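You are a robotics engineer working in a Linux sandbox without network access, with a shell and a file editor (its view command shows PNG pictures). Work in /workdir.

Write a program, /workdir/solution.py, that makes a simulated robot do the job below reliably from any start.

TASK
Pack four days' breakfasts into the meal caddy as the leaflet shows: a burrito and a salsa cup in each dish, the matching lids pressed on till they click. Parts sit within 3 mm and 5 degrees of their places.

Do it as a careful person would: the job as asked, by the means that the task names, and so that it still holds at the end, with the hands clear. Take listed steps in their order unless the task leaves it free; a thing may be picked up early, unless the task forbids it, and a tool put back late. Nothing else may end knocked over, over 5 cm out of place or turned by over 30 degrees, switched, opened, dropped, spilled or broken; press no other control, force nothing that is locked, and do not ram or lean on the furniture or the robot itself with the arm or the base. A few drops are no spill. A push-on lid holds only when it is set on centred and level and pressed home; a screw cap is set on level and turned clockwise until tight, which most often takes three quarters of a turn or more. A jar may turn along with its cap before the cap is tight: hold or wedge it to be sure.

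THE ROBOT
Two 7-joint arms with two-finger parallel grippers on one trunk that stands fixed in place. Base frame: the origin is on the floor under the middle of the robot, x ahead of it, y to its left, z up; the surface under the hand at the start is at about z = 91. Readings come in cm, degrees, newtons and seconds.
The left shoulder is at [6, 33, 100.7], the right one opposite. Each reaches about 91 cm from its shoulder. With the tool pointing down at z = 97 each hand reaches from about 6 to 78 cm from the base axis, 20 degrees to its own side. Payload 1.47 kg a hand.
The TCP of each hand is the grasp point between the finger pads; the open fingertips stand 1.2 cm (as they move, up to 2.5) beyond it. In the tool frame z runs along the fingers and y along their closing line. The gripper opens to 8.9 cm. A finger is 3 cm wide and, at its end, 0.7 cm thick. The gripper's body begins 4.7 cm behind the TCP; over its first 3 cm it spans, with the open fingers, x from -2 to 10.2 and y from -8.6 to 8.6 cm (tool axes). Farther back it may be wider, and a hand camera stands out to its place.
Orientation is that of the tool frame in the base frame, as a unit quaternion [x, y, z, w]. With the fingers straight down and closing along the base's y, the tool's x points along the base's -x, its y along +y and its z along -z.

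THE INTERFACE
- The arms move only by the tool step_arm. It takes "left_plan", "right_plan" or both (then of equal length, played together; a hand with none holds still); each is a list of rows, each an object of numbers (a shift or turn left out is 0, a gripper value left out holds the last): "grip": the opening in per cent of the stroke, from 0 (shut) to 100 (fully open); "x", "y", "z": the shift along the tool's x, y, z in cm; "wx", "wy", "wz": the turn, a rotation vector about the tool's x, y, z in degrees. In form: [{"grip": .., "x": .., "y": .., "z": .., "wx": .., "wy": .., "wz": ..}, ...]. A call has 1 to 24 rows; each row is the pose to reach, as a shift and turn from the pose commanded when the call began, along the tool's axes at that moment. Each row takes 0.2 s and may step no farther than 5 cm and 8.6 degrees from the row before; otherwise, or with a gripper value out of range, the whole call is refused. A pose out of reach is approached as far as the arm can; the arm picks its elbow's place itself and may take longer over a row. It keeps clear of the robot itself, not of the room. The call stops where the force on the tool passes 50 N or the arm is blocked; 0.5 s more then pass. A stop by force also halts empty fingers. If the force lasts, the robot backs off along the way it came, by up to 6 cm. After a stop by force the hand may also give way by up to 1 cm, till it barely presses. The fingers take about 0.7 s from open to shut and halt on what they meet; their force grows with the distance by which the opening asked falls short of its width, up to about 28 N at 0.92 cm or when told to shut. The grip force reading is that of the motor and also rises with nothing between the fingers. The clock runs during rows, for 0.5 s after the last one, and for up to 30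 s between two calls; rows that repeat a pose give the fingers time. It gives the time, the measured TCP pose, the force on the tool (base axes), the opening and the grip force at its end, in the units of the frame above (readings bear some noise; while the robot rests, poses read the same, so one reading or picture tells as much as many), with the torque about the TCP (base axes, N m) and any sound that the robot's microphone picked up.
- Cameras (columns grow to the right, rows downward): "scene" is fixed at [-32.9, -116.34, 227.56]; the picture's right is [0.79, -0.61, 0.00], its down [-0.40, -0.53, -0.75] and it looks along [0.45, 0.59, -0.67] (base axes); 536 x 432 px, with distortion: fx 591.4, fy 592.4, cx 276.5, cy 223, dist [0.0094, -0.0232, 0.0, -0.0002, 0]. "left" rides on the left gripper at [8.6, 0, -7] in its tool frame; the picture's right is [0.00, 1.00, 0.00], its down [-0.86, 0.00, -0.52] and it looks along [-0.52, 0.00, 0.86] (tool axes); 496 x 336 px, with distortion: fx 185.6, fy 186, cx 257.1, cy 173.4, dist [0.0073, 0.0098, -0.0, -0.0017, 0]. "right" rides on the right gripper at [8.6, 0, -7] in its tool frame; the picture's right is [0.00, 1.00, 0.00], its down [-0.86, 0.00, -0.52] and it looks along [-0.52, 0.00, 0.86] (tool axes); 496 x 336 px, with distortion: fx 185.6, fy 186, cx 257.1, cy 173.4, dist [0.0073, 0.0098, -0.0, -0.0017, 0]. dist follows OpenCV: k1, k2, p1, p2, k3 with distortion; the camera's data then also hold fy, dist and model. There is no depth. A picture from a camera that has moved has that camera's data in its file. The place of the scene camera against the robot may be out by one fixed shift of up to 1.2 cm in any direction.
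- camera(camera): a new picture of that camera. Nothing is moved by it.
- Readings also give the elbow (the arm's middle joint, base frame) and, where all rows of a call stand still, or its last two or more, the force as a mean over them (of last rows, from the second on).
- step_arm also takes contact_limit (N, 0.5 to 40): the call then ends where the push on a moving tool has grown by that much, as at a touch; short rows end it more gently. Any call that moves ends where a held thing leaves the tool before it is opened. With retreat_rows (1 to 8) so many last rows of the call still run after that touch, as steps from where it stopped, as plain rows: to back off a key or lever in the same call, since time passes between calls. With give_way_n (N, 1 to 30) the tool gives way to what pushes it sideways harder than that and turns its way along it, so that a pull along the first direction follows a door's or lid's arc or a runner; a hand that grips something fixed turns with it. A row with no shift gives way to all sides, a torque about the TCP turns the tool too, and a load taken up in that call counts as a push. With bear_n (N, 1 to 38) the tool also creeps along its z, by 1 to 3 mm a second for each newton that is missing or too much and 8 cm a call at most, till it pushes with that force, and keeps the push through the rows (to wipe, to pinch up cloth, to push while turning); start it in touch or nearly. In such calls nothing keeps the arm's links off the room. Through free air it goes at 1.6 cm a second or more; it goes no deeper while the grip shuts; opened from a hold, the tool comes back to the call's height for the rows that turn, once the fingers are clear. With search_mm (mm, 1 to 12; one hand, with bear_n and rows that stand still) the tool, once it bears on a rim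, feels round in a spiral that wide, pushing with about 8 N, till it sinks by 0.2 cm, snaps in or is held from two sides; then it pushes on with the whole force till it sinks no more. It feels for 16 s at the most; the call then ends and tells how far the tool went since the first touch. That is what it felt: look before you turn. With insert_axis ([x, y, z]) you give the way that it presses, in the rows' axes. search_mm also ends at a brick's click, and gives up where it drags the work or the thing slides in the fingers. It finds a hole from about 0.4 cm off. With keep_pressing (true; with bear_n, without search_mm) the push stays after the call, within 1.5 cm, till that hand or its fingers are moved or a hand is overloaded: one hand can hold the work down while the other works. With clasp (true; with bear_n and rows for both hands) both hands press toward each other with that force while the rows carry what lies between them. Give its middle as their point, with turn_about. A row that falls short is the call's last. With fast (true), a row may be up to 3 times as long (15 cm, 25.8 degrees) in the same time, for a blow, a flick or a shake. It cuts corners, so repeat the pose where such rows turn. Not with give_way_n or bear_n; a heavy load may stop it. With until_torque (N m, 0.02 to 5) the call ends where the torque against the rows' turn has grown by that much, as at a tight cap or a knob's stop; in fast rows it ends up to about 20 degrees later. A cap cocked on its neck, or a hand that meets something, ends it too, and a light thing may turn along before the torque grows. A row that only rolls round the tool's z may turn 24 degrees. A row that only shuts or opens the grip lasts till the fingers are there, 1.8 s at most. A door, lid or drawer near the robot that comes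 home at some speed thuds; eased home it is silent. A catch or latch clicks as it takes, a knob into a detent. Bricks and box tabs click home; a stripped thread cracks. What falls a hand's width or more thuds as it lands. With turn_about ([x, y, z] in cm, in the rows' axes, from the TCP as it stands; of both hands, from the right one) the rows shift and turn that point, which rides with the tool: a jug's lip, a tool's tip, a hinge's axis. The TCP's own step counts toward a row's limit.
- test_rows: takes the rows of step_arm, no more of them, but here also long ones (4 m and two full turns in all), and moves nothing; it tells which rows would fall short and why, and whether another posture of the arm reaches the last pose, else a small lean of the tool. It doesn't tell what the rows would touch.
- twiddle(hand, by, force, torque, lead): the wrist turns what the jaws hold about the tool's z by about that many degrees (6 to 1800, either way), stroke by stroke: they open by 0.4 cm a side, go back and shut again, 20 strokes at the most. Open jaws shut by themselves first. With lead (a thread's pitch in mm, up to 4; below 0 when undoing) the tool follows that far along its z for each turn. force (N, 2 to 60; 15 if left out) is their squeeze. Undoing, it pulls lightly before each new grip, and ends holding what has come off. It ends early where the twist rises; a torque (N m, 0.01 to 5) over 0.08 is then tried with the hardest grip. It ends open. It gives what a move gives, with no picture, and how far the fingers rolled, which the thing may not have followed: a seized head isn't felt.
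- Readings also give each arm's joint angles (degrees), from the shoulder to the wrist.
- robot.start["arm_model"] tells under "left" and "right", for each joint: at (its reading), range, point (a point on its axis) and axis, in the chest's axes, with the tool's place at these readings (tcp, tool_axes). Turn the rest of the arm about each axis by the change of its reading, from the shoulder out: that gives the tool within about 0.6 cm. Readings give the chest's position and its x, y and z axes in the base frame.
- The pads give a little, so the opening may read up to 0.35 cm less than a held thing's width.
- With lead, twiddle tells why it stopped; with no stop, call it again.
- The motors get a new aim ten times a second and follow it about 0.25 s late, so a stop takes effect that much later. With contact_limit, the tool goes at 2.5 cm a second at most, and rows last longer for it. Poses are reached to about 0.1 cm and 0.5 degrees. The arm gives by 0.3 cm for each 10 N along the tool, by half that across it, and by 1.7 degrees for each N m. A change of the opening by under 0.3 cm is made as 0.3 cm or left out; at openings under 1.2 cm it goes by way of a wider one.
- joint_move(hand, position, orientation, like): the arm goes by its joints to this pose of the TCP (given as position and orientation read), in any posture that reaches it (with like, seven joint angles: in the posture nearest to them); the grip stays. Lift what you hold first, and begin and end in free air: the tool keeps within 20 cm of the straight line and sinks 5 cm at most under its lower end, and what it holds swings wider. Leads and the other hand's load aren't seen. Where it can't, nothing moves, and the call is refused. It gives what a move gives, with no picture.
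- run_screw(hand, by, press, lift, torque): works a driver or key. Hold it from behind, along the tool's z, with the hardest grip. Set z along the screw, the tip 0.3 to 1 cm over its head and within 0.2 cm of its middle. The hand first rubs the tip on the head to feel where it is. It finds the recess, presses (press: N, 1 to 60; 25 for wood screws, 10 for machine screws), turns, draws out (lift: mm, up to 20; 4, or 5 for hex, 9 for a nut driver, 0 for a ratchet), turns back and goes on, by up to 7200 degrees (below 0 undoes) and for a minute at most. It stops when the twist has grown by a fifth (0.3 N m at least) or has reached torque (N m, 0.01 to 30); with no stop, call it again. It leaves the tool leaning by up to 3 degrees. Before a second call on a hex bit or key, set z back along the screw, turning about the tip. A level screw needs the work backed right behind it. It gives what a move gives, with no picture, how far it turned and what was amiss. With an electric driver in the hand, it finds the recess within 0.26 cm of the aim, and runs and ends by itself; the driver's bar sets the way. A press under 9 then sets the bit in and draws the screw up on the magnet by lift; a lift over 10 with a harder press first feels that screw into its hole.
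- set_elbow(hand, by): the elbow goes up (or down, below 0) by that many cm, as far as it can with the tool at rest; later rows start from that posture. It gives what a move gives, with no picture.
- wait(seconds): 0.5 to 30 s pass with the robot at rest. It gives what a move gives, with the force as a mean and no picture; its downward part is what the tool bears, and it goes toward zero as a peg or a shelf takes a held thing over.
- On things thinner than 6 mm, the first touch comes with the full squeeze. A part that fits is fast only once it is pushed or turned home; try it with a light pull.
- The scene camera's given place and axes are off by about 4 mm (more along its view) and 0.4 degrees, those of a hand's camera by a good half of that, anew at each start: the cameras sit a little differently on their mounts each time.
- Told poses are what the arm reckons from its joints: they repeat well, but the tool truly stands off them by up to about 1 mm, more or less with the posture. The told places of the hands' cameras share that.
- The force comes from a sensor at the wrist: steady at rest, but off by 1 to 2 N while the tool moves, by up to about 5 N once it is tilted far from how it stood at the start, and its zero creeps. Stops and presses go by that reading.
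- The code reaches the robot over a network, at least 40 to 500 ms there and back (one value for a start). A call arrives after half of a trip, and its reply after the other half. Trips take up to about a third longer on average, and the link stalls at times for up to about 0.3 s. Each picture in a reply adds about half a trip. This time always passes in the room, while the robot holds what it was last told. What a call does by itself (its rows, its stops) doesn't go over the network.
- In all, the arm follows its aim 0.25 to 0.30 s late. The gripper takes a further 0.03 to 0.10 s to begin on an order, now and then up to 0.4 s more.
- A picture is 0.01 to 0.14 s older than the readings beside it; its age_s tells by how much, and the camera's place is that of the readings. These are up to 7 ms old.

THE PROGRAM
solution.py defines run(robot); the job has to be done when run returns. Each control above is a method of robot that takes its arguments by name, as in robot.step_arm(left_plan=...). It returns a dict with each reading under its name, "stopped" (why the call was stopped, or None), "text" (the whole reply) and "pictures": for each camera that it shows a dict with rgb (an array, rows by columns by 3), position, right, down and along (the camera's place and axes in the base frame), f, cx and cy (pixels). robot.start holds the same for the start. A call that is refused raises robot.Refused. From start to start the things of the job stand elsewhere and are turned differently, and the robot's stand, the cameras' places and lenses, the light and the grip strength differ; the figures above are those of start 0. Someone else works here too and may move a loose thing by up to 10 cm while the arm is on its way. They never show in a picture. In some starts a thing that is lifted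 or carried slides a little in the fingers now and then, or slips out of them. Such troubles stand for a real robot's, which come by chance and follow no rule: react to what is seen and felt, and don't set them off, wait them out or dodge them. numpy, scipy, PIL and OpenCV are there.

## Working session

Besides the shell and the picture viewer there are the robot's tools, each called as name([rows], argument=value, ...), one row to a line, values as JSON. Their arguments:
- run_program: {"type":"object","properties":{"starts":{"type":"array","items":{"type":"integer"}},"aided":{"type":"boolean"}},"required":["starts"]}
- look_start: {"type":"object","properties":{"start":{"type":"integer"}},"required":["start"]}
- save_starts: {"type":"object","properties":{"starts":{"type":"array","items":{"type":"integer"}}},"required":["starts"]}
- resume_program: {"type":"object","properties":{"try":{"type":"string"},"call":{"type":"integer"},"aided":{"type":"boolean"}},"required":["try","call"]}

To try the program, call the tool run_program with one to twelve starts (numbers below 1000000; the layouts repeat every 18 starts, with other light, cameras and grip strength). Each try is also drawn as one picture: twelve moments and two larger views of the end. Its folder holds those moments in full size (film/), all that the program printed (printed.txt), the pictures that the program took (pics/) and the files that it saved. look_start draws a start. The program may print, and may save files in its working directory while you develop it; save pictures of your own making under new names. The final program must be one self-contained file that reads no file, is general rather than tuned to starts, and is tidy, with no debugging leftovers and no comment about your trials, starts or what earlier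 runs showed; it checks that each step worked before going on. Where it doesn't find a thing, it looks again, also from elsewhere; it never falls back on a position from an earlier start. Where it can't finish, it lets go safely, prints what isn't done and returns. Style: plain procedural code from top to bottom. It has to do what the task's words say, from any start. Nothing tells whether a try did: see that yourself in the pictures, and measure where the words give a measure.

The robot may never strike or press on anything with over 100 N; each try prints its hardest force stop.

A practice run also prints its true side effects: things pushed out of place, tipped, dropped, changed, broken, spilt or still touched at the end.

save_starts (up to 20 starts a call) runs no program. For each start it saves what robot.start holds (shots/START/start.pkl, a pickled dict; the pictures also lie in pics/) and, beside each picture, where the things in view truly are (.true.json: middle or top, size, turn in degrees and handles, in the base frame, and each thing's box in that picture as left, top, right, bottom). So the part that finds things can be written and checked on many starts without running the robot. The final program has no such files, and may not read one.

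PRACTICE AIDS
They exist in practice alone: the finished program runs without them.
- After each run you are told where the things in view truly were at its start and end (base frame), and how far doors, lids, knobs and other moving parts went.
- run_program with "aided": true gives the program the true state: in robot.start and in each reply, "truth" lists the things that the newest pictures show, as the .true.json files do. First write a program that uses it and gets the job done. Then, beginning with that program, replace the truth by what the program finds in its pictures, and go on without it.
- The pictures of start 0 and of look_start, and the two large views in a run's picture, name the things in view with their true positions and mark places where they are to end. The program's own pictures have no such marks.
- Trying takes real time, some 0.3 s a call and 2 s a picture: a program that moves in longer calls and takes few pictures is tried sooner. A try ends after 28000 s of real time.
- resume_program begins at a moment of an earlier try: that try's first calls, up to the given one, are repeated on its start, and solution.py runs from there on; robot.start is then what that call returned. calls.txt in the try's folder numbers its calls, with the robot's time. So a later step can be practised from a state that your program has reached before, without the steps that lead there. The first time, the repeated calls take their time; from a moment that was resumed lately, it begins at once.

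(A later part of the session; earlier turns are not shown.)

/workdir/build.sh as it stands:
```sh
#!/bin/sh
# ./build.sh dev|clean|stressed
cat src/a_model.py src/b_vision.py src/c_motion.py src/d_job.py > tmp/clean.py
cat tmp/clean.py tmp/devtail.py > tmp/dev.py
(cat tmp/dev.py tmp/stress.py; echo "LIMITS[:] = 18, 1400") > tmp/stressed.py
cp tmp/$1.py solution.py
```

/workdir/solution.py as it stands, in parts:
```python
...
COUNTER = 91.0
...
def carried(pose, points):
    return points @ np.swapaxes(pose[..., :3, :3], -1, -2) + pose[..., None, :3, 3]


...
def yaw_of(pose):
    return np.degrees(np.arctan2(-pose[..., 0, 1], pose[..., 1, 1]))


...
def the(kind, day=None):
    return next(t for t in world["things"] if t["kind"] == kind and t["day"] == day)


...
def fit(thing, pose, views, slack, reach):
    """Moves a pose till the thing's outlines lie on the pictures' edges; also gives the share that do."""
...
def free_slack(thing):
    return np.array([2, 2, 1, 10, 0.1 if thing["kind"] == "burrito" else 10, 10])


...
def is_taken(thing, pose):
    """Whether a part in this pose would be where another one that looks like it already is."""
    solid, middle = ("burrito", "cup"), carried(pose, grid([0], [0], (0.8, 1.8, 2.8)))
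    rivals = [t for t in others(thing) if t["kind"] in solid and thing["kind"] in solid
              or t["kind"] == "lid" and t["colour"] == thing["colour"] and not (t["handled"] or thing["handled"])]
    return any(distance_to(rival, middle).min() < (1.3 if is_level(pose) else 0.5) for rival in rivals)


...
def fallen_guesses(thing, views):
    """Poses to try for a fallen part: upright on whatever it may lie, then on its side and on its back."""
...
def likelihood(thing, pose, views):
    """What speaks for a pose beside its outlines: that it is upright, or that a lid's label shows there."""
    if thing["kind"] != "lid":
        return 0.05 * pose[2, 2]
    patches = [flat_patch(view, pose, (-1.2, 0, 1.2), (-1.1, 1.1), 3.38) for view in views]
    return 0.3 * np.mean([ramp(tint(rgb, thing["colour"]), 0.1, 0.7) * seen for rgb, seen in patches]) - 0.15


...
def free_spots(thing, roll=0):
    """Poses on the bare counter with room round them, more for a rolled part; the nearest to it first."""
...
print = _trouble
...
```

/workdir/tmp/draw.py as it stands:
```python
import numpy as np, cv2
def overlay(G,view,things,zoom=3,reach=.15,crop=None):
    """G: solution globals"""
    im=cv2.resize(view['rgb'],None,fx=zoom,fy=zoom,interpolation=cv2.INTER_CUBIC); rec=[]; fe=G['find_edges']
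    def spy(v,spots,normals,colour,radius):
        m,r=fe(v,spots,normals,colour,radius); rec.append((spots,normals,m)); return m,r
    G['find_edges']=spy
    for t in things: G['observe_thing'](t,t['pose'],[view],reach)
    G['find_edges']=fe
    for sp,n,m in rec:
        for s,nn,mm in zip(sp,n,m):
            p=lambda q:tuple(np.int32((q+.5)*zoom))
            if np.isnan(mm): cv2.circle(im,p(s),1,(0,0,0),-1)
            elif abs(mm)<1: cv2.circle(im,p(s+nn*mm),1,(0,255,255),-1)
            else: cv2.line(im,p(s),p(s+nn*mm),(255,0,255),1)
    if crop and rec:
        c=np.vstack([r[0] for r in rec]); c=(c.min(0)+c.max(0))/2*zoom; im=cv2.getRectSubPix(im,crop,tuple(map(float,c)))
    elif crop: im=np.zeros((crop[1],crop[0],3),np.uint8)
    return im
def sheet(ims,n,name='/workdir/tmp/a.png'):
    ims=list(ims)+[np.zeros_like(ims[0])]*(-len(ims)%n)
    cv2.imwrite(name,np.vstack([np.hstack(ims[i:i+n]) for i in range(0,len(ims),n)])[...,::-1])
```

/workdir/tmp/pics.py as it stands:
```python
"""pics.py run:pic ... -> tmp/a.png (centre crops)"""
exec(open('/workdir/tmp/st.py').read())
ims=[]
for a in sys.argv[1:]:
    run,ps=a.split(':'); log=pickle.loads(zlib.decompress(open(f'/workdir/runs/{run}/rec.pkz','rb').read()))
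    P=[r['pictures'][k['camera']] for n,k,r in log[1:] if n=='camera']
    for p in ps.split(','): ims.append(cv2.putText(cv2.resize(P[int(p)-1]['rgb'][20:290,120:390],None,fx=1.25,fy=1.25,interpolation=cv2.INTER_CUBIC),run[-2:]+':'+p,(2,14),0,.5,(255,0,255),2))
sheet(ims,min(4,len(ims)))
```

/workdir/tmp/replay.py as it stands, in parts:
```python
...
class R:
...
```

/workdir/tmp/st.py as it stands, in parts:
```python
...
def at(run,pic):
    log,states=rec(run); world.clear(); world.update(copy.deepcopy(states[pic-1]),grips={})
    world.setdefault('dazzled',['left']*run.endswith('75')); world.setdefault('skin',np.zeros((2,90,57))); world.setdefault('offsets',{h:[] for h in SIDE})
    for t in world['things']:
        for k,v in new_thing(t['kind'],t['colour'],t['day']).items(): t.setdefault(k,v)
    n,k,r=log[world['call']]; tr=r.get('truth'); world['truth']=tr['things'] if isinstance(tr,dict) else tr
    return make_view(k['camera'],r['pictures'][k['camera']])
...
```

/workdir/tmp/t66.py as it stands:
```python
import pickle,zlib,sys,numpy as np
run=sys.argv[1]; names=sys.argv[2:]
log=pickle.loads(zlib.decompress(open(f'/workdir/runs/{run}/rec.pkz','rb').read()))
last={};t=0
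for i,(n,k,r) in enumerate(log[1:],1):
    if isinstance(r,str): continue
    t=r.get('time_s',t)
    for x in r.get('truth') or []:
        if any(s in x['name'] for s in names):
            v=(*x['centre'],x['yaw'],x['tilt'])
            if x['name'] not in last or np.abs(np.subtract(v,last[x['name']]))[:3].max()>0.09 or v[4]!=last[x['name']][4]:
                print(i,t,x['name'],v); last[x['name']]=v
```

run_program(starts=[75,80,84,87,88,89,90,91], aided=true)

```text
start 75: the program ran to its end; ended at 708 s after 420 calls; force stops 0; side effects: none; picture: runs/026_start75/film.png
truly, at the start (base frame, cm): meal caddy middle [47.4, -7.4, 93.2], turned -84.0 degrees; red burrito dish middle [66.2, 38.6, 92.1], turned 86.0 degrees; yellow burrito dish middle [62.1, 19.3, 92.1], turned -94.0 degrees; green burrito dish middle [57.1, 50.1, 92.1], turned 78.0 degrees; blue burrito dish middle [56.1, 29.1, 92.1], turned -86.0 degrees; chilled burrito middle [37.6, 42.1, 93.2], turned 0.0 degrees; chilled burrito middle [37.3, 34.8, 93.2], turned -4.0 degrees; chilled burrito middle [37.0, 27.5, 93.2], turned -1.0 degrees; chilled burrito middle [36.7, 20.2, 93.2], turned -3.0 degrees; red salsa cup middle [38.0, -32.8, 92.7], turned -43.0 degrees; green salsa cup middle [36.9, -47.5, 92.7], turned -94.0 degrees; red salsa cup middle [29.2, -8.8, 92.7], turned 97.0 degrees; green salsa cup middle [37.4, -55.5, 92.7], turned -35.0 degrees; red dome lid middle [56.3, -41.2, 92.7], turned -87.0 degrees; yellow dome lid middle [57.3, -63.5, 92.7], turned 96.0 degrees; green dome lid middle [57.5, -32.5, 92.7], turned -90.0 degrees
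truly, at the end (base frame, cm): meal caddy middle [47.4, -7.4, 93.2], turned -84.0 degrees; red burrito dish middle [47.1, 5.6, 93.3], turned -84.0 degrees; yellow burrito dish middle [48.0, -2.9, 93.3], turned -84.0 degrees; green burrito dish middle [49.0, -11.6, 93.3], turned -84.0 degrees; blue burrito dish middle [49.8, -20.1, 93.3], turned -84.0 degrees; chilled burrito middle [46.4, -11.9, 94.4], turned 7.0 degrees; chilled burrito middle [45.4, -3.2, 94.4], turned 5.0 degrees; chilled burrito middle [44.5, 5.3, 94.4], turned 6.0 degrees; chilled burrito middle [47.2, -20.4, 94.4], turned 5.0 degrees; red salsa cup middle [55.4, -11.0, 94.3], turned -22.0 degrees; green salsa cup middle [56.3, -19.4, 94.3], turned -44.0 degrees; red salsa cup middle [53.7, 6.2, 94.3], turned 134.0 degrees; green salsa cup middle [54.4, -2.2, 94.3], turned 30.0 degrees; red dome lid middle [47.1, 5.6, 95.6], turned -84.0 degrees; yellow dome lid middle [48.0, -2.9, 95.5], turned -84.0 degrees; green dome lid middle [49.0, -11.6, 95.5], turned -84.0 degrees
All four breakfasts are packed and their lids clicked.

start 80: the program ran to its end; ended at 1201 s after 638 calls; force stops 0; side effects: none; picture: runs/026_start80/film.png
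truly, at the start (base frame, cm): meal caddy middle [46.5, 7.0, 93.2], turned -90.0 degrees; red burrito dish middle [60.0, 50.1, 92.1], turned -95.0 degrees; yellow burrito dish middle [63.4, 24.8, 92.1], turned 3.0 degrees; green burrito dish middle [63.8, 65.9, 92.1], turned 2.0 degrees; blue burrito dish middle [59.8, 40.4, 92.1], turned -95.0 degrees; chilled burrito middle [38.6, 54.8, 93.2], turned -3.0 degrees; chilled burrito middle [38.0, 47.5, 93.2], turned -7.0 degrees; chilled burrito middle [37.4, 40.2, 93.2], turned -4.0 degrees; chilled burrito middle [37.0, 33.1, 93.2], turned -7.0 degrees; red salsa cup middle [38.9, -43.3, 92.7], turned -156.0 degrees; green salsa cup middle [37.9, -19.9, 92.7], turned -87.0 degrees; red salsa cup middle [32.7, -35.1, 92.7], turned 50.0 degrees; green salsa cup middle [33.9, -27.0, 92.7], turned 81.0 degrees; red dome lid middle [56.3, -26.9, 92.7], turned -88.0 degrees; yellow dome lid middle [65.6, -43.7, 92.7], turned -90.0 degrees; green dome lid middle [68.9, -17.4, 92.7], turned 95.0 degrees
truly, at the end (base frame, cm): meal caddy middle [46.5, 7.0, 93.2], turned -90.0 degrees; red burrito dish middle [47.5, 19.9, 93.3], turned -90.0 degrees; yellow burrito dish middle [47.6, 11.3, 93.3], turned -90.0 degrees; green burrito dish middle [47.6, 2.8, 93.3], turned -90.0 degrees; blue burrito dish middle [46.6, -2.7, 94.2], turned -89.0 degrees; chilled burrito middle [43.5, -2.9, 95.3], turned 0.0 degrees; chilled burrito middle [44.9, 2.8, 94.4], turned -1.0 degrees; chilled burrito middle [44.8, 19.9, 94.4], turned 2.0 degrees; chilled burrito middle [44.9, 11.3, 94.4], turned 2.0 degrees; red salsa cup middle [54.0, 19.9, 94.3], turned -95.0 degrees; green salsa cup middle [54.1, 11.3, 94.3], turned -58.0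 degrees; red salsa cup middle [54.6, 3.4, 94.3], turned 75.0 degrees; green salsa cup middle [52.6, -3.1, 95.2], turned 146.0 degrees; red dome lid middle [54.4, -15.6, 93.1], turned 119.0 degrees; yellow dome lid middle [47.6, 11.3, 95.5], turned -90.0 degrees; green dome lid middle [69.0, -17.7, 92.7], turned 97.0 degrees
THU dish: test drop
TUE dish: test drop
MON lid: test drop
MON lid: the fingers met something on the way down
MON lid: the fingers met something on the way down
MON lid: the fingers met something on the way down
MON lid: the fingers met something on the way down
MON lid: the fingers met something on the way down
THU burrito: the fingers met something on the way down
THU burrito: the fingers met something on the way down
THU burrito: the fingers met something on the way down
THU burrito: the fingers met something on the way down
THU burrito: the fingers didn't close on it
THU dish: the fingers met something on the way down
THU dish: the fingers met something on the way down
THU dish: the fingers met something on the way down
THU dish: the fingers met something on the way down
THU dish: the fingers met something on the way down
THU dish: the fingers met something on the way down
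DEV ABORT

start 84: the program ran to its end; ended at 1108 s after 647 calls; force stops 0; side effects: none; picture: runs/026_start84/film.png
truly, at the start (base frame, cm): meal caddy middle [51.1, 2.2, 93.2], turned -93.0 degrees; red burrito dish middle [65.0, 46.3, 92.1], turned -79.0 degrees; yellow burrito dish middle [63.0, 28.5, 92.1], turned -90.0 degrees; green burrito dish middle [63.6, 63.1, 92.1], turned 176.0 degrees; blue burrito dish middle [65.5, 36.1, 92.1], turned -87.0 degrees; chilled burrito middle [44.3, 55.9, 93.2], turned 3.0 degrees; chilled burrito middle [44.4, 48.6, 93.2], turned -1.0 degrees; chilled burrito middle [44.5, 41.3, 93.2], turned 2.0 degrees; chilled burrito middle [44.6, 34.0, 93.2], turned 0.0 degrees; red salsa cup middle [68.2, -0.8, 92.7], turned 107.0 degrees; green salsa cup middle [37.1, -31.4, 92.7], turned 124.0 degrees; red salsa cup middle [47.8, -31.9, 92.7], turned -116.0 degrees; green salsa cup middle [40.8, -53.6, 92.7], turned 15.0 degrees; red dome lid middle [62.6, -31.9, 92.7], turned -92.0 degrees; yellow dome lid middle [60.2, -52.2, 92.7], turned -96.0 degrees; green dome lid middle [61.2, -22.3, 92.7], turned -92.0 degrees
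truly, at the end (base frame, cm): meal caddy middle [51.1, 2.2, 93.2], turned -93.0 degrees; red burrito dish middle [52.6, 14.9, 93.3], turned -93.0 degrees; yellow burrito dish middle [52.3, 6.5, 93.3], turned -93.0 degrees; green burrito dish middle [52.0, -2.1, 93.3], turned -93.0 degrees; blue burrito dish middle [51.5, -10.8, 93.3], turned -93.0 degrees; chilled burrito middle [49.0, -10.7, 94.4], turned -3.0 degrees; chilled burrito middle [49.3, -1.9, 94.4], turned -2.0 degrees; red salsa cup middle [58.5, -2.4, 94.3], turned 76.0 degrees; green salsa cup middle [57.9, -11.1, 94.3], turned 151.0 degrees; red salsa cup middle [59.1, 14.6, 94.3], turned -69.0 degrees; green salsa cup middle [58.8, 6.1, 94.3], turned 87.0 degrees; red dome lid middle [62.6, -32.0, 92.7], turned -92.0 degrees; yellow dome lid middle [52.3, 6.5, 95.5], turned -93.0 degrees; green dome lid middle [52.0, -2.1, 95.5], turned -93.0 degrees; blue dome lid middle [51.5, -10.8, 95.5], turned -93.0 degrees; red serving tray middle [44.5, 44.8, 91.6], turned -89.0 degrees
THU burrito: test drop
MON burrito: test drop
MON burrito: the fingers met something on the way down
MON burrito: the fingers met something on the way down
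MON burrito: the fingers met something on the way down
MON burrito: the fingers met something on the way down
MON burrito: the fingers met something on the way down
MON burrito: the fingers met something on the way down
MON burrito: the fingers met something on the way down
MON burrito: the fingers met something on the way down
MON burrito: the fingers met something on the way down
WED cup: test drop
THU lid: test drop
TUE lid: test drop
Not done: MON burrito, MON lid

start 87: the program ran to its end; ended at 1404 s after 729 calls; force stops 0; side effects: prep lid yellow is still touched; picture: runs/026_start87/film.png
truly, at the start (base frame, cm): meal caddy middle [53.7, -6.7, 93.2], turned -95.0 degrees; red burrito dish middle [64.3, 35.2, 92.1], turned -95.0 degrees; yellow burrito dish middle [56.4, 18.3, 92.1], turned -90.0 degrees; green burrito dish middle [63.0, 45.9, 92.1], turned 69.0 degrees; blue burrito dish middle [58.0, 27.2, 92.1], turned -90.0 degrees; chilled burrito middle [36.9, 46.0, 93.2], turned 1.0 degrees; chilled burrito middle [36.8, 38.7, 93.2], turned -3.0 degrees; chilled burrito middle [37.8, 31.7, 93.2], turned -1.0 degrees; chilled burrito middle [36.6, 24.1, 93.2], turned -2.0 degrees; red salsa cup middle [33.2, -7.0, 92.7], turned -154.0 degrees; green salsa cup middle [34.6, -40.5, 92.7], turned -48.0 degrees; red salsa cup middle [37.9, -67.1, 92.7], turned -44.0 degrees; green salsa cup middle [43.3, -56.8, 92.7], turned -173.0 degrees; red dome lid middle [55.2, -41.8, 92.7], turned -94.0 degrees; yellow dome lid middle [60.8, -62.3, 92.7], turned 64.0 degrees; green dome lid middle [56.2, -32.3, 92.7], turned -89.0 degrees
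truly, at the end (base frame, cm): meal caddy middle [53.7, -6.7, 93.2], turned -95.0 degrees; red burrito dish middle [55.8, 6.1, 93.3], turned -95.0 degrees; yellow burrito dish middle [55.0, -2.5, 93.3], turned -95.0 degrees; green burrito dish middle [54.4, -11.1, 93.3], turned -94.0 degrees; blue burrito dish middle [53.7, -19.6, 93.3], turned -95.0 degrees; chilled burrito middle [51.7, -10.8, 94.4], turned -5.0 degrees; chilled burrito middle [52.3, -2.2, 94.4], turned -6.0 degrees; chilled burrito middle [40.3, -6.0, 93.9], turned 2.0 degrees; chilled burrito middle [53.2, 6.4, 94.4], turned -5.0 degrees; red salsa cup middle [62.3, 5.6, 94.3], turned -115.0 degrees; green salsa cup middle [60.2, -20.0, 94.3], turned -24.0 degrees; red salsa cup middle [60.9, -11.7, 94.3], turned -84.0 degrees; green salsa cup middle [61.4, -3.4, 94.3], turned 87.0 degrees; red dome lid middle [55.9, 6.2, 95.6], turned -95.0 degrees; yellow dome lid middle [41.5, -1.5, 101.7], turned 90.0 degrees; green dome lid middle [35.4, -21.2, 92.7], turned 0.0 degrees
MON burrito: test drop
THU burrito: test drop
THU burrito: the THU burrito can't be found
THU burrito: the THU burrito can't be found
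THU burrito: the THU burrito can't be found
THU burrito: the THU burrito can't be found
WED cup: test drop
TUE cup: test drop
WED lid: test drop
WED lid: something is in its way
WED lid: something is in its way
MON lid: test drop
TUE lid: something is in its way
DEV ABORT

start 88: the program ran to its end; ended at 63 s after 32 calls; force stops 0; side effects: none; picture: runs/026_start88/film.png
truly, at the start (base frame, cm): meal caddy middle [54.1, -2.5, 93.2], turned -93.0 degrees; red burrito dish middle [66.1, 43.4, 92.1], turned -109.0 degrees; yellow burrito dish middle [66.4, 24.3, 92.1], turned 95.0 degrees; green burrito dish middle [60.8, 32.8, 92.1], turned -90.0 degrees; blue burrito dish middle [72.7, 58.2, 92.1], turned -60.0 degrees; chilled burrito middle [41.1, 49.5, 93.2], turned 5.0 degrees; chilled burrito middle [41.5, 42.2, 93.2], turned 1.0 degrees; chilled burrito middle [41.9, 34.9, 93.2], turned 4.0 degrees; chilled burrito middle [42.3, 27.6, 93.2], turned 2.0 degrees; red salsa cup middle [37.9, 0.5, 92.7], turned -90.0 degrees; green salsa cup middle [43.6, -50.8, 92.7], turned -156.0 degrees; red salsa cup middle [48.8, -36.5, 92.7], turned 87.0 degrees; green salsa cup middle [39.9, -58.4, 92.7], turned -129.0 degrees; red dome lid middle [64.4, -36.7, 92.7], turned -95.0 degrees; yellow dome lid middle [64.1, -57.4, 92.7], turned -68.0 degrees; green dome lid middle [62.5, -27.5, 92.7], turned -90.0 degrees
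truly, at the end (base frame, cm): meal caddy middle [54.1, -2.5, 93.2], turned -93.0 degrees; red burrito dish middle [66.1, 43.4, 92.1], turned -109.0 degrees; yellow burrito dish middle [66.4, 24.3, 92.1], turned 95.0 degrees; green burrito dish middle [55.4, -3.1, 94.2], turned -93.0 degrees; blue burrito dish middle [72.7, 58.2, 92.1], turned -60.0 degrees; chilled burrito middle [41.1, 49.5, 93.2], turned 5.0 degrees; chilled burrito middle [41.5, 42.2, 93.2], turned 1.0 degrees; chilled burrito middle [41.9, 34.9, 93.2], turned 4.0 degrees; chilled burrito middle [42.3, 27.6, 93.2], turned 2.0 degrees; red salsa cup middle [37.9, 0.5, 92.7], turned -90.0 degrees; green salsa cup middle [43.6, -50.8, 92.7], turned -156.0 degrees; red salsa cup middle [48.8, -36.5, 92.7], turned 87.0 degrees; green salsa cup middle [39.9, -58.4, 92.7], turned -129.0 degrees; red dome lid middle [64.4, -36.7, 92.7], turned -95.0 degrees; yellow dome lid middle [64.1, -57.4, 92.7], turned -68.0 degrees; green dome lid middle [62.5, -27.5, 92.7], turned -90.0 degrees
WED dish: test drop
WED dish: no grip can reach it
WED dish: no grip can reach it
WED dish: no grip can reach it
WED dish: no grip can reach it
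WED dish: no grip can reach it
WED dish: no grip can reach it
WED dish: no grip can reach it
WED dish: no grip can reach it
WED dish: no grip can reach it
WED dish: no grip can reach it
WED dish: no grip can reach it
WED dish: no grip can reach it
WED dish: no grip can reach it
WED dish: no grip can reach it
WED dish: no grip can reach it
WED dish: no grip can reach it
WED dish: no grip can reach it
WED dish: no grip can reach it
WED dish: no grip can reach it
WED dish: no grip can reach it
DEV ABORT

start 89: the program ran to its end; ended at 712 s after 433 calls; force stops 0; side effects: none; picture: runs/026_start89/film.png
truly, at the start (base frame, cm): meal caddy middle [50.1, -2.4, 93.2], turned -89.0 degrees; red burrito dish middle [72.6, 44.5, 92.1], turned -80.0 degrees; yellow burrito dish middle [64.5, 24.6, 92.1], turned -89.0 degrees; green burrito dish middle [71.8, 56.2, 92.1], turned -109.0 degrees; blue burrito dish middle [67.7, 32.7, 92.1], turned -93.0 degrees; chilled burrito middle [42.8, 46.5, 93.2], turned 6.0 degrees; chilled burrito middle [43.3, 39.2, 93.2], turned 2.0 degrees; chilled burrito middle [43.8, 31.9, 93.2], turned 5.0 degrees; chilled burrito middle [44.3, 24.6, 93.2], turned 3.0 degrees; red salsa cup middle [46.0, -29.6, 92.7], turned -103.0 degrees; green salsa cup middle [45.3, -38.3, 92.7], turned 46.0 degrees; red salsa cup middle [46.0, -50.1, 92.7], turned -147.0 degrees; green salsa cup middle [40.1, -58.7, 92.7], turned -17.0 degrees; red dome lid middle [70.5, -37.2, 92.7], turned -83.0 degrees; yellow dome lid middle [54.4, -59.0, 92.7], turned -95.0 degrees; green dome lid middle [59.9, -26.6, 92.7], turned -91.0 degrees
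truly, at the end (base frame, cm): meal caddy middle [50.1, -2.4, 93.2], turned -89.0 degrees; red burrito dish middle [50.9, 10.5, 93.3], turned -89.0 degrees; yellow burrito dish middle [51.1, 1.9, 93.3], turned -89.0 degrees; green burrito dish middle [51.3, -6.7, 93.3], turned -89.0 degrees; blue burrito dish middle [51.4, -15.3, 93.3], turned -89.0 degrees; chilled burrito middle [48.4, 10.5, 94.4], turned 2.0 degrees; chilled burrito middle [48.9, -15.4, 94.4], turned 1.0 degrees; chilled burrito middle [48.5, 2.0, 94.4], turned 2.0 degrees; chilled burrito middle [48.6, -6.9, 94.4], turned 0.0 degrees; red salsa cup middle [57.8, -6.5, 94.3], turned -70.0 degrees; green salsa cup middle [57.5, 2.0, 94.3], turned 77.0 degrees; red salsa cup middle [57.3, 10.6, 94.3], turned 33.0 degrees; green salsa cup middle [57.8, -15.2, 94.3], turned 29.0 degrees; red dome lid middle [50.9, 10.5, 95.5], turned -89.0 degrees; yellow dome lid middle [51.1, 1.9, 95.5], turned -89.0 degrees; green dome lid middle [51.3, -6.7, 95.5], turned -89.0 degrees
THU dish: test drop
WED dish: test drop
MON cup: test drop
THU lid: test drop
All four breakfasts are packed and their lids clicked.

start 90: the program ran to its end; ended at 678 s after 452 calls; force stops 0; side effects: none; picture: runs/026_start90/film.png
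truly, at the start (base frame, cm): meal caddy middle [43.2, 4.0, 93.2], turned -88.0 degrees; red burrito dish middle [58.7, 44.3, 92.1], turned -89.0 degrees; yellow burrito dish middle [57.8, 29.1, 92.1], turned -95.0 degrees; green burrito dish middle [66.4, 56.6, 92.1], turned 90.0 degrees; blue burrito dish middle [58.0, 37.2, 92.1], turned -90.0 degrees; chilled burrito middle [37.3, 56.6, 93.2], turned 6.0 degrees; chilled burrito middle [37.7, 49.3, 93.2], turned 2.0 degrees; chilled burrito middle [38.2, 42.0, 93.2], turned 5.0 degrees; chilled burrito middle [38.7, 34.7, 93.2], turned 3.0 degrees; red salsa cup middle [33.3, -28.4, 92.7], turned -171.0 degrees; green salsa cup middle [32.9, -36.9, 92.7], turned -164.0 degrees; red salsa cup middle [37.9, -52.3, 92.7], turned 163.0 degrees; green salsa cup middle [39.9, -20.0, 92.7], turned 151.0 degrees; red dome lid middle [49.9, -31.9, 92.7], turned -84.0 degrees; yellow dome lid middle [59.1, -51.2, 92.7], turned -89.0 degrees; green dome lid middle [62.3, -22.9, 92.7], turned -91.0 degrees
truly, at the end (base frame, cm): meal caddy middle [43.2, 4.0, 93.2], turned -88.0 degrees; red burrito dish middle [43.9, 16.8, 93.3], turned -88.0 degrees; yellow burrito dish middle [44.2, 8.4, 93.3], turned -88.0 degrees; green burrito dish middle [44.4, -0.3, 93.3], turned -89.0 degrees; blue burrito dish middle [44.7, -8.9, 93.3], turned -88.0 degrees; chilled burrito middle [42.0, -8.9, 94.4], turned 4.0 degrees; chilled burrito middle [41.5, 8.4, 94.4], turned 0.0 degrees; chilled burrito middle [41.2, 16.8, 94.4], turned 2.0 degrees; chilled burrito middle [41.8, -0.4, 94.4], turned 1.0 degrees; red salsa cup middle [50.8, -0.1, 94.3], turned -156.0 degrees; green salsa cup middle [51.2, -8.6, 94.3], turned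 -116.0 degrees; red salsa cup middle [50.2, 17.1, 94.3], turned -121.0 degrees; green salsa cup middle [50.6, 8.5, 94.3], turned -169.0 degrees; red dome lid middle [43.9, 16.8, 95.5], turned -88.0 degrees; yellow dome lid middle [44.2, 8.4, 95.5], turned -88.0 degrees; green dome lid middle [44.4, -0.3, 95.5], turned -88.0 degrees
WED dish: test drop
MON lid: test drop
THU lid: test drop
All four breakfasts are packed and their lids clicked.

start 91: the program ran to its end; ended at 764 s after 455 calls; force stops 0; side effects: none; picture: runs/026_start91/film.png
truly, at the start (base frame, cm): meal caddy middle [61.5, -2.3, 93.2], turned -92.0 degrees; red burrito dish middle [71.0, 42.5, 92.1], turned -100.0 degrees; yellow burrito dish middle [71.0, 24.6, 92.1], turned -94.0 degrees; green burrito dish middle [68.1, 55.4, 92.1], turned 121.0 degrees; blue burrito dish middle [67.9, 32.7, 92.1], turned -88.0 degrees; chilled burrito middle [46.2, 51.9, 93.2], turned 9.0 degrees; chilled burrito middle [47.1, 44.6, 93.2], turned 5.0 degrees; chilled burrito middle [48.0, 37.4, 93.2], turned 8.0 degrees; chilled burrito middle [48.9, 30.1, 93.2], turned 6.0 degrees; red salsa cup middle [39.1, -25.5, 92.7], turned 173.0 degrees; green salsa cup middle [43.0, -43.0, 92.7], turned 135.0 degrees; red salsa cup middle [46.8, -32.2, 92.7], turned -32.0 degrees; green salsa cup middle [52.8, -55.8, 92.7], turned -132.0 degrees; red dome lid middle [64.4, -37.0, 92.7], turned -91.0 degrees; yellow dome lid middle [69.8, -54.5, 92.7], turned -85.0 degrees; green dome lid middle [63.3, -26.8, 92.7], turned -87.0 degrees
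truly, at the end (base frame, cm): meal caddy middle [61.5, -2.3, 93.2], turned -92.0 degrees; red burrito dish middle [62.9, 10.5, 93.3], turned -92.0 degrees; yellow burrito dish middle [62.5, 1.9, 93.3], turned -92.0 degrees; green burrito dish middle [62.4, -6.5, 93.3], turned -92.0 degrees; blue burrito dish middle [62.1, -15.3, 93.3], turned -92.0 degrees; chilled burrito middle [59.7, -6.6, 94.4], turned -1.0 degrees; chilled burrito middle [60.3, 10.6, 94.4], turned -2.0 degrees; chilled burrito middle [59.5, -15.3, 94.4], turned -1.0 degrees; chilled burrito middle [59.9, 2.0, 94.4], turned 0.0 degrees; red salsa cup middle [69.4, 10.4, 94.3], turned -142.0 degrees; green salsa cup middle [69.0, 1.9, 94.3], turned -179.0 degrees; red salsa cup middle [68.9, -6.7, 94.3], turned -3.0 degrees; green salsa cup middle [68.6, -15.5, 94.3], turned -88.0 degrees; red dome lid middle [62.9, 10.5, 95.5], turned -92.0 degrees; yellow dome lid middle [62.5, 1.9, 95.5], turned -91.0 degrees; green dome lid middle [62.5, -6.5, 95.6], turned -91.0 degrees
WED lid: test drop
TUE lid: test drop
MON lid: test drop
All four breakfasts are packed and their lids clicked.
```

```bash
cd /workdir && ./build.sh dev; tmp/lg 026_start88 28 70 "gap\|pic" | cut -c1-190 | head -14; echo; grep -h "TESTDROP\|FALLEN\|PLAN\|TROUBLE\|WAYOUT\|SLIDE\|roll" runs/026_start84/out.txt | grep -A22 "TESTDROP MON bur" | cut -c1-200
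```

```text
 29.6 follow WED dish [.01 -.06 .09] .96 e [.04 .01 0 ] dyaw .1 tilt 0
 35.6 fingers [.01 -.05 .02 .54 -.05] .96 .96
 40.3 TESTDROP WED dish (55.00 -6.78 6.20 y-92.6 t0.2)
 40.3 TROUBLE WED dish: test drop
 53.5 FALLEN WED dish True (55.30 -3.08 4.74 y-92.7 t179.5) .77 .79 .52 .52 .01 .07 e [-.1 .02 .44] dyaw .3 tilt 0
 53.5 follow caddy [-.11 -.1 .15] .87 e [-.02 .12 .05] dyaw -.0 tilt 0
 53.5 TROUBLE WED dish: no grip can reach it
 62.9 TROUBLE WED dish: no grip can reach it
 62.9 TROUBLE WED dish: no grip can reach it
 62.9 TROUBLE WED dish: no grip can reach it
 62.9 TROUBLE WED dish: no grip can reach it
 62.9 TROUBLE WED dish: no grip can reach it
 62.9 TROUBLE WED dish: no grip can reach it
 62.9 TROUBLE WED dish: no grip can reach it

 277.4 TESTDROP MON burrito (50.67 19.21 6.42 y-92.2 t0.3)
 277.4 TROUBLE MON burrito: test drop
 287.2   roll -60 est-true [ 0.   -0.01 -0.3 ] dyaw -2.7 tilt 64
 287.2 FALLEN MON burrito True (50.74 25.26 0.90 y-99.7 t60.0) 0.85 0.88 0.85 0.74 0.87 0.83 est-true [ 0.   -0.01 -0.3 ] dyaw -2.7 tilt 64
 287.2 PLAN MON burrito try 3 left cost 54.5 take (51.10 27.36 3.74 y170.3 t167.0) put (62.01 26.64 4.06 y180.0 t138.0) RELAY -60
 299.8   roll -60 est-true [-0.06 -0.03  0.04] dyaw -0.2 tilt 64
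 322.7   roll 0 est-true [-0.06  0.03 -0.  ] dyaw -0.3 tilt 0
 322.7 FALLEN MON burrito True (62.04 27.63 -0.00 y-90.3 t0.0) 0.95 0.95 0.95 0.95 0.95 0.95 est-true [-0.06  0.03 -0.  ] dyaw -0.3 tilt 0
 322.7 PLAN MON burrito try 5 left cost 2.0 take (62.04 27.63 3.50 y179.7 t180.0) put (50.12 16.00 5.10 y174.4 t180.0)  
 325.9   roll 0 est-true [-0.07  0.02 -0.  ] dyaw -0.1 tilt 0
 394.4 PLAN MON burrito try 6 left cost 26.6 take (49.49 15.74 5.98 y171.6 t170.0) put (49.86 16.12 5.98 y173.2 t170.0)  
 402.3 TROUBLE MON burrito: the fingers met something on the way down
 411.0 PLAN MON burrito try 8 left cost 26.5 take (49.76 15.50 5.98 y174.1 t170.0) put (49.86 16.12 5.98 y173.2 t170.0)  
 419.7 TROUBLE MON burrito: the fingers met something on the way down
 429.1 PLAN MON burrito try 10 left cost 28.3 take (49.78 15.30 5.98 y175.9 t170.0) put (49.86 16.12 5.98 y173.2 t170.0)  
 438.8 TROUBLE MON burrito: the fingers met something on the way down
 448.4 PLAN MON burrito try 12 left cost 29.5 take (49.79 15.24 5.98 y176.0 t170.0) put (49.86 16.12 5.98 y173.2 t170.0)  
 457.3 TROUBLE MON burrito: the fingers met something on the way down
 467.6 PLAN MON burrito try 14 left cost 25.5 take (50.26 15.08 5.98 y176.9 t170.0) put (50.27 15.56 5.98 y175.9 t170.0)  
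 475.9 TROUBLE MON burrito: the fingers met something on the way down
 491.8 PLAN MON burrito try 16 right cost 29.0 take (50.28 15.07 6.10 y177.3 t162.0) put (50.34 15.57 6.10 y176.0 t162.0)  
 499.3 TROUBLE MON burrito: the fingers met something on the way down
 509.2 PLAN MON burrito try 18 left cost 28.2 take (49.85 15.10 6.18 y176.1 t148.0) put (49.91 15.64 6.18 y176.2 t148.0)  
```

```bash
cd /workdir && tmp/lg 026_start84 287 403 "gap\|pic\|fingers \[\|roll" | cut -c1-130 | grep -v "TUE\|WED\|THU" | head -50; python tmp/t66.py 026_start84 "red burrito dish" | tail -12 | cut -c1-120; grep "pic" runs/026_start88/out.txt | tail -4
```

```text
 287.2 FALLEN MON burrito True (50.74 25.26 .90 y-99.7 t60.0) .85 .88 .85 .74 .87 .83 e [0 -.01 -.3 ] dyaw -2.7 tilt 64
 287.2 follow caddy [-.04 -.14 -.11] .91 e [-.05 .07 .05] dyaw .4 tilt 0
 287.2 PLAN MON burrito try 3 left cost 54.5 take (51.10 27.36 3.74 y170.3 t167.0) put (62.01 26.64 4.06 y180.0 t138.0) RELAY -60
 299.8 follow MON burrito [.31 .01 1.04] .92 e [-.06 -.03 .04] dyaw -.2 tilt 64
 318.9 TIPPED MON burrito -60
 322.7 FALLEN MON burrito True (62.04 27.63 -.00 y-90.3 t0.0) .95 .95 .95 .95 .95 .95 e [-.06 .03 0 ] dyaw -.3 tilt 0
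 322.7 follow tray [-.26 -.11 -.19] .94 
 322.7 follow MON dish [-.76 .09 -3.07] .76 e [-.04 -.15 -.6 ] dyaw 1.4 tilt 10
 322.7 PLAN MON burrito try 5 left cost 2.0 take (62.04 27.63 3.50 y179.7 t180.0) put (50.12 16.00 5.10 y174.4 t180.0) 
 325.9 follow MON burrito [.01 0 .21] .93 e [-.07 .02 0 ] dyaw -.1 tilt 0
 335.8 held e [-.13 .04 .02] dyaw .6 tilt 0
 335.8 follow MON dish [-.18 -.01 -1.27] .93 e [-.04 .02 -.6 ] dyaw .2 tilt 10
 341.7 lower .82 touch [.07 .04 -1.78 .2 -.01 .12]
 343.7 held e [-.1 -.01 .01] dyaw .1 tilt 0
 343.7 follow MON dish [.01 0 -.25] .93 e [-.04 .02 -.6 ] dyaw -.1 tilt 10
 349.5 lower .83 touch [-.06 .03 -1.79 .3 -.25 .34]
 351.5 held e [-.11 .04 .04] dyaw .1 tilt 0
 351.5 follow MON dish [.01 0 .03] .93 e [-.04 .01 -.6 ] dyaw -.0 tilt 10
 357.5 lower .83 touch [.02 .01 -1.78 .06 -.46 .39]
 359.5 held SLID [.11 .16 0 ] e [.08 -.04 .21] dyaw -.0 tilt 0
 359.5 follow MON dish [.02 .02 .03] .93 e [-.02 -.01 -.6 ] dyaw -.0 tilt 10
 365.5 lower .82 touch [0 .01 -1.94 -.14 -.1 .09]
 367.5 held e [.08 .02 .24] dyaw -.1 tilt 1
 367.5 follow MON dish [0 -.02 -.05] .93 e [-.04 -.01 -.5 ] dyaw -.1 tilt 10
 373.6 lower .79 touch [0 .02 -1.91 .44 .1 .04]
 375.6 held e [.01 -.04 .21] dyaw -.1 tilt 0
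 375.6 follow MON dish [.01 .02 .08] .93 e [-.03 -.02 -.5 ] dyaw .0 tilt 10
 381.5 lower .81 touch [0 .05 -1.93 -.14 -.09 -.35]
 383.5 held e [.05 -.04 .26] dyaw -.1 tilt 0
 383.5 follow MON dish [.02 -.03 .07] .93 e [-.06 .06 -.5 ] dyaw .1 tilt 10
 389.5 lower .76 touch [.04 -.03 -1.88 -.14 -.21 .18]
 394.4 follow MON dish [.08 0 .13] .83 e [-.07 -.02 -.6 ] dyaw .2 tilt 13
 394.4 put MON burrito [.43 -.32 0 -1.59] .90 e [-.38 0 -.5 ] dyaw -1.4 tilt 13
 394.4 PLAN MON burrito try 6 left cost 26.6 take (49.49 15.74 5.98 y171.6 t170.0) put (49.86 16.12 5.98 y173.2 t170.0) 
 398.7 follow MON burrito [.03 .08 .79] .86 e [-.3 -.04 -.5 ] dyaw -.6 tilt 13
 398.7 follow MON dish [0 . -.] .03 e [-.07 -.02 -.6 ] dyaw .2 tilt 13
 402.3 TROUBLE MON burrito: the fingers met something on the way down
240 390.5 red burrito dish (52.8, 15.9, 93.8, -97.0, 10)
241 391.7 red burrito dish (52.8, 15.8, 93.9, -97.0, 13)
248 402.3 red burrito dish (52.8, 15.8, 93.8, -96.0, 10)
249 403.5 red burrito dish (52.8, 15.7, 93.8, -96.0, 12)
258 419.7 red burrito dish (52.8, 15.6, 93.8, -95.0, 10)
259 420.9 red burrito dish (52.8, 15.6, 93.8, -95.0, 11)
268 438.8 red burrito dish (52.8, 15.6, 93.8, -94.0, 10)
269 440.0 red burrito dish (52.8, 15.5, 93.8, -94.0, 11)
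278 457.3 red burrito dish (52.8, 15.4, 93.8, -94.0, 10)
289 477.9 red burrito dish (52.8, 15.5, 93.8, -94.0, 11)
300 499.3 red burrito dish (52.8, 15.4, 93.8, -94.0, 10)
453 762.7 red burrito dish (52.6, 14.9, 93.3, -93.0, 0)
  29.6   pic 7 call 17
  35.6   pic 8 call 20
  52.2   pic 9 call 28
  53.5   pic 10 call 30
```

```bash
cd /workdir && cat tmp/dry.py; cat tmp/st.py | head -30; cat tmp/replay.py | head -40
```

```text
"""dry.py run : runs the current dev build against recorded replies until call kinds diverge"""
import sys,pickle,zlib,io
G={}; exec(open('/workdir/tmp/dev.py').read(),G)
log=pickle.loads(zlib.decompress(open(f'/workdir/runs/{sys.argv[1]}/rec.pkz','rb').read()))
class R:
    start=log[0]; i=0
    class Refused(Exception): pass
    def __getattr__(s,name):
        def g(**k):
            R.i+=1; n,kk,r=log[R.i]
            if n!=name or R.i>int(sys.argv[2]): print('stop',R.i); raise SystemExit
            return r
        return g
G['run'](R(),sys.stdout)
"""exec this: gives solution globals + at(run,pic) -> view with world restored as before that picture"""
import sys,pickle,zlib,copy,time; sys.path.insert(0,'/workdir/tmp')
exec(open('/workdir/tmp/clean.py').read())
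from draw import overlay,sheet
np.set_printoptions(suppress=True,precision=2,linewidth=200)
_C={}
def rec(run):
    if _C.get('run')!=run: _C.update(run=run,log=pickle.loads(zlib.decompress(open(f'/workdir/runs/{run}/rec.pkz','rb').read())),states=pickle.load(open(f'/workdir/runs/{run}/states.pkl','rb')))
    return _C['log'],_C['states']
def at(run,pic):
    log,states=rec(run); world.clear(); world.update(copy.deepcopy(states[pic-1]),grips={})
    world.setdefault('dazzled',['left']*run.endswith('75')); world.setdefault('skin',np.zeros((2,90,57))); world.setdefault('offsets',{h:[] for h in SIDE})
    for t in world['things']:
        for k,v in new_thing(t['kind'],t['colour'],t['day']).items(): t.setdefault(k,v)
    n,k,r=log[world['call']]; tr=r.get('truth'); world['truth']=tr['things'] if isinstance(tr,dict) else tr
    return make_view(k['camera'],r['pictures'][k['camera']])
def ov(view,things,**k): return overlay(globals(),view,things,**k)
"""replay.py run code maxpics : replays recorded replies, dumps world state at each picture to runs/<run>/states.pkl"""
import sys,pickle,zlib,copy,io
run,code,mx=sys.argv[1],sys.argv[2],int(sys.argv[3])
G={}; exec(open(code).read(),G)
log=pickle.loads(zlib.decompress(open(f'/workdir/runs/{run}/rec.pkz','rb').read())); states=[]
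class R:
    start=log[0]; i=0
    class Refused(Exception): pass
    def __getattr__(s,name):
        def g(**k):
            R.i+=1; n,kk,r=log[R.i]
            if n!=name: print('diverged',R.i); raise SystemExit
            if name=='camera':
                w=G['world']; states.append(copy.deepcopy({k:v for k,v in w.items() if k not in('robot','grips','reading')})|{'reading':{k:v for k,v in w['reading'].items() if k!='pictures'},'call':R.i})
                for t in states[-1]['things']: t.pop('faces')
                if len(states)>=mx: raise SystemExit
            if isinstance(r,str): raise R.Refused(r)
            return r
        return g
try: G['run'](R(),io.StringIO())
finally: pickle.dump(states,open(f'/workdir/runs/{run}/states.pkl','wb'))
```

```bash
cd /workdir && grep -h "TESTDROP\|FALLEN\|PLAN\|TROUBLE\|WAYOUT\|SLIDE\|TIPPED\| find " runs/026_start80/out.txt | grep -A44 "TESTDROP MON lid" | sed 's/\( [01]\.[0-9][0-9]\)\{3,\}//; s/est-true/e/; s/  */ /g; s/ put (.*)//' | cut -c1-130;  python tmp/t66.py 026_start80 "blue burrito dish" | tail -12 | cut -c1-120
```

```text
 489.2 TESTDROP MON lid (51.52 -1.42 8.97 y-88.7 t0.5)
 489.2 TROUBLE MON lid: test drop
 497.5 FALLEN MON lid True (52.81 -7.72 4.89 y97.6 t55.2) e [-0.01 0.01 0.06] dyaw -171.4 tilt 56
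 497.5 WAYOUT MON lid (52.81 -7.72 4.89 y97.6 t55.2) [ 0.66 -4.96 0. ]
 511.8 SLIDE MON lid
 514.3 FALLEN MON lid True (53.58 -14.04 4.33 y114.8 t137.2) e [ 0.06 -0.09 -0.02] dyaw -0.2 tilt 138
 530.9 PLAN MON lid try 5 left cost 50.6 take (59.72 -10.67 4.83 y24.9 t124.6) RELAY -180
 539.4 TROUBLE MON lid: the fingers met something on the way down
 553.1 FALLEN MON lid True (53.56 -14.04 4.32 y114.9 t137.3) e [ 0.05 -0.09 -0.03] dyaw -0.1 tilt 138
 570.5 PLAN MON lid try 7 left cost 55.8 take (59.69 -10.67 4.84 y24.8 t124.9) RELAY -180
 576.6 find caddy False (46.50 6.96 0.00 y-89.9 t0.0) s0.00 e [-0. -0.04 0.05] dyaw 0.1 tilt 0
 578.7 TROUBLE MON lid: the fingers met something on the way down
 589.6 find caddy True (46.48 7.03 0.00 y-89.8 t0.0) s0.00 e [-0.02 0.03 0.05] dyaw 0.2 tilt 0
 589.6 find THU lid True (44.41 -2.83 1.20 y13.4 t0.0) s0.00 
 593.8 FALLEN MON lid True (53.49 -14.02 4.31 y114.8 t137.2) e [-0.03 -0.07 -0.04] dyaw -0.2 tilt 138
 593.8 find THU burrito False (44.82 -6.07 1.60 y-89.1 t0.0) s0.00 e [ 0.32 -0.87 -0.9 ] dyaw -15.1 tilt 0
 593.8 find THU cup False (54.21 -5.91 1.60 y-59.4 t0.0) s0.00 e [ 1.11 -3.21 -1.45] dyaw 0.0 tilt 41
 593.8 PLAN MON lid try 10 left cost 52.9 take (59.63 -10.66 4.82 y24.8 t124.7) RELAY -180
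 612.9 find caddy False (46.48 7.03 0.00 y-89.8 t0.0) s0.00 e [-0.02 0.03 0.05] dyaw 0.2 tilt 0
 612.9 find THU lid True (43.47 -9.41 -0.00 y122.6 t0.0) s0.00 
 615.1 TROUBLE MON lid: the fingers met something on the way down
 629.3 find caddy True (46.49 7.03 0.00 y-89.8 t0.0) s0.00 e [-0.01 0.03 0.05] dyaw 0.2 tilt 0
 629.3 find THU cup False (54.23 -5.90 1.60 y-59.4 t0.0) -0.00 s0.00 e [ 0.03 -2.4 -0.85] dyaw 0.0 tilt 0
 629.3 find THU lid False (43.47 -9.41 -0.00 y122.6 t0.0) s0.00 
 633.7 FALLEN MON lid True (53.49 -14.01 4.32 y114.8 t137.2) e [-0.03 -0.06 -0.03] dyaw -0.2 tilt 138
 633.7 find THU cup False (54.23 -5.90 1.60 y-59.4 t0.0) s0.00 e [ 0.03 -2.4 -0.85] dyaw 0.0 tilt 0
 638.2 find THU lid False (43.47 -9.41 -0.00 y122.6 t0.0) s0.00 
 639.6 find THU lid False (43.47 -9.41 -0.00 y122.6 t0.0) s0.00 
 639.6 FALLEN THU lid False (43.47 -9.41 -0.00 y122.6 t0.0) 
 645.3 find THU lid False (43.47 -9.41 -0.00 y122.6 t0.0) s0.00 
 645.3 FALLEN THU lid False (43.47 -9.41 -0.00 y122.6 t0.0) 
 651.9 find THU lid False (43.47 -9.41 -0.00 y122.6 t0.0) s0.00 
 651.9 FALLEN THU lid False (43.47 -9.41 -0.00 y122.6 t0.0) 
 659.2 find THU lid False (43.47 -9.41 -0.00 y122.6 t0.0) s0.00 
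 659.2 FALLEN THU lid False (43.47 -9.41 -0.00 y122.6 t0.0) 
 665.2 find THU lid False (43.47 -9.41 -0.00 y122.6 t0.0) s0.00 
 665.2 FALLEN THU lid False (43.47 -9.41 -0.00 y122.6 t0.0) 
 671.7 find THU lid False (43.47 -9.41 -0.00 y122.6 t0.0) s0.00 
 671.7 FALLEN THU lid False (43.47 -9.41 -0.00 y122.6 t0.0) 
 680.9 find THU lid False (43.47 -9.41 -0.00 y122.6 t0.0) s0.00 
 680.9 FALLEN THU lid False (43.47 -9.41 -0.00 y122.6 t0.0) 
 686.5 find THU lid False (43.47 -9.41 -0.00 y122.6 t0.0) s0.00 
 686.5 FALLEN THU lid True (47.41 -7.00 3.82 y-84.2 t44.6) 
 701.0 PLAN MON lid try 13 left cost 64.6 take (59.63 -10.65 4.83 y24.8 t124.7) RELAY -180
 706.9 find caddy False (46.48 7.01 0.00 y-89.9 t0.0) s0.00 e [-0.02 0.01 0.05] dyaw 0.1 tilt 0
433 748.9 blue burrito dish (47.4, -4.3, 94.1, -82.0, 15)
434 748.9 blue burrito dish (47.4, -4.3, 94.0, -82.0, 14)
435 751.6 blue burrito dish (47.4, -4.2, 94.0, -83.0, 12)
437 753.9 blue burrito dish (46.4, -3.6, 94.2, -83.0, 0)
450 777.5 blue burrito dish (46.4, -3.5, 94.2, -84.0, 0)
460 798.4 blue burrito dish (46.5, -3.5, 94.2, -84.0, 0)
470 817.3 blue burrito dish (46.6, -3.5, 94.2, -84.0, 0)
480 836.7 blue burrito dish (46.7, -3.5, 94.2, -84.0, 0)
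493 862.6 blue burrito dish (46.7, -3.6, 94.2, -83.0, 0)
500 877.5 blue burrito dish (46.7, -3.5, 94.2, -84.0, 0)
571 1042.4 blue burrito dish (46.7, -3.4, 94.2, -84.0, 0)
638 1200.8 blue burrito dish (46.6, -2.7, 94.2, -89.0, 0)
```

```bash
cd /workdir && grep -h "TESTDROP\|FALLEN\|TROUBLE\| pic " runs/026_start87/out.txt | grep -A12 "TESTDROP THU bur" | cut -c1-150; python tmp/t66.py 026_start87 "chilled burrito" | tail -2 | cut -c1-200; python tmp/replay.py 026_start88 runs/026_start88/solution.py 10
```

```text
 365.8 TESTDROP THU burrito (49.96 -6.84 6.59 y-93.5 t0.2)
 365.8 TROUBLE THU burrito: test drop
 376.9   pic 49 call 202
 379.0   pic 50 call 204
 379.0 FALLEN THU burrito False (49.96 -6.84 6.59 y-93.5 t0.2) 0.42 0.54 0.41 0.38 0.66 0.88 
 381.9   pic 51 call 206
 381.9 FALLEN THU burrito False (49.96 -6.84 6.59 y-93.5 t0.2) 0.36 0.37 0.44 0.48 0.36 0.35 
 384.6   pic 52 call 208
 384.6 FALLEN THU burrito False (49.96 -6.84 6.59 y-93.5 t0.2) 0.36 0.53 0.37 0.28 0.41 0.43 
 392.3   pic 53 call 212
 392.3 FALLEN THU burrito False (49.96 -6.84 6.59 y-93.5 t0.2) 0.24 0.27 0.22 0.24 0.38 0.36 
 396.1   pic 54 call 214
 396.1 FALLEN THU burrito False (49.96 -6.84 6.59 y-93.5 t0.2) 0.30 0.29 0.36 0.32 0.42 0.41 
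729 1403.5 chilled burrito (40.3, -6.0, 93.9, 2.0, 63)
729 1403.5 chilled burrito (53.2, 6.4, 94.4, -5.0, 0)
WED dish: test drop
```

```bash
cd /workdir && python tmp/replay.py 026_start87 runs/026_start87/solution.py 52 >/dev/null; cat > tmp/t31.py <<'E'
exec(open('/workdir/tmp/st.py').read())
def pp(T): return '(%.2f %.2f %.2f y%.1f t%.1f)' % (*T[:2, 3], T[2, 3] - 91, yaw_of(T), np.degrees(np.arccos(np.clip(T[2, 2], -1, 1))))
for run,pics,kind,day in (('026_start88',(9,10),'dish',2),('026_start87',(49,50),'burrito',3),('026_start87',(49,50,51),'burrito',3)):
    views=[at(run,p) for p in pics]; thing=the(kind,day); R=[]
    for guess in fallen_guesses(thing, views):
        pose, share = fit(thing, guess, views, free_slack(thing), 1.3)
        if share > 0.12: pose, share = fit(thing, pose, views, free_slack(thing), 1.3)
        lowest = carried(pose, np.vstack([face[0] for face in thing["faces"]]))[:, 2].min() - COUNTER
        R.append((share+likelihood(thing,pose,views),pp(guess),pp(pose),round(lowest,2),is_taken(thing,pose)))
    print(run)
    for r in sorted(R)[::-1][:4]+(R[2:8] if kind=='dish' else []): print('  %.2f'%r[0],*r[1:])
    if kind=='dish': print('spots',len(free_spots(thing,180)),len(free_spots(thing,0)))
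E
python tmp/t31.py; python tmp/pics.py 026_start88:9,10 026_start87:49,50
```

```text
026_start88
  0.90 (55.95 -4.59 8.06 y90.0 t175.0) (55.30 -3.08 4.74 y87.3 t179.5) 2.58 False
  0.89 (55.60 -2.85 0.40 y90.0 t0.0) (55.33 -3.27 2.08 y87.3 t8.7) 1.7 False
  0.89 (54.90 -3.20 3.50 y85.0 t0.0) (55.33 -3.27 2.08 y87.3 t8.7) 1.7 False
  0.89 (57.70 -3.20 3.50 y85.0 t0.0) (55.33 -3.27 2.08 y87.3 t8.7) 1.7 False
  0.89 (55.60 -2.85 0.40 y90.0 t0.0) (55.33 -3.27 2.08 y87.3 t8.7) 1.7 False
  0.88 (52.80 -2.85 0.40 y85.0 t0.0) (55.33 -3.28 2.09 y87.4 t9.0) 1.69 False
  0.84 (55.60 -3.20 2.10 y90.0 t0.0) (55.32 -2.83 2.04 y87.3 t10.2) 1.58 False
  0.88 (52.45 -2.85 2.10 y90.0 t0.0) (55.33 -3.28 2.09 y87.4 t9.0) 1.69 False
  0.89 (54.90 -3.20 3.50 y85.0 t0.0) (55.33 -3.27 2.08 y87.3 t8.7) 1.7 False
  0.89 (57.70 -3.20 3.50 y85.0 t0.0) (55.33 -3.27 2.08 y87.3 t8.7) 1.7 False
spots 0 44
026_start87
  0.93 (52.10 4.15 3.50 y110.0 t0.0) (52.98 5.92 1.71 y86.1 t6.4) 1.45 True
  0.66 (46.50 -8.10 0.40 y35.0 t0.0) (47.83 -5.52 1.30 y78.9 t32.8) -0.74 False
  0.58 (46.50 -4.25 2.10 y135.0 t0.0) (46.95 -4.05 0.88 y135.8 t28.3) -1.16 True
  0.58 (49.96 -6.84 1.90 y-93.5 t0.0) (48.87 -5.89 2.34 y-94.6 t2.3) 2.26 False
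026_start87
  0.92 (54.20 8.35 0.40 y65.0 t0.0) (53.16 6.18 1.59 y80.3 t3.4) 1.44 True
  0.56 (49.96 -6.84 6.59 y-93.5 t0.2) (48.85 -5.90 2.32 y-94.8 t1.5) 2.3 False
  0.56 (49.96 -6.84 1.90 y-93.5 t0.0) (48.85 -5.89 2.32 y-94.7 t1.3) 2.31 False
  0.53 (71.00 -18.95 3.50 y-0.0 t0.0) (71.08 -19.37 3.17 y0.6 t2.7) 3.07 False
```

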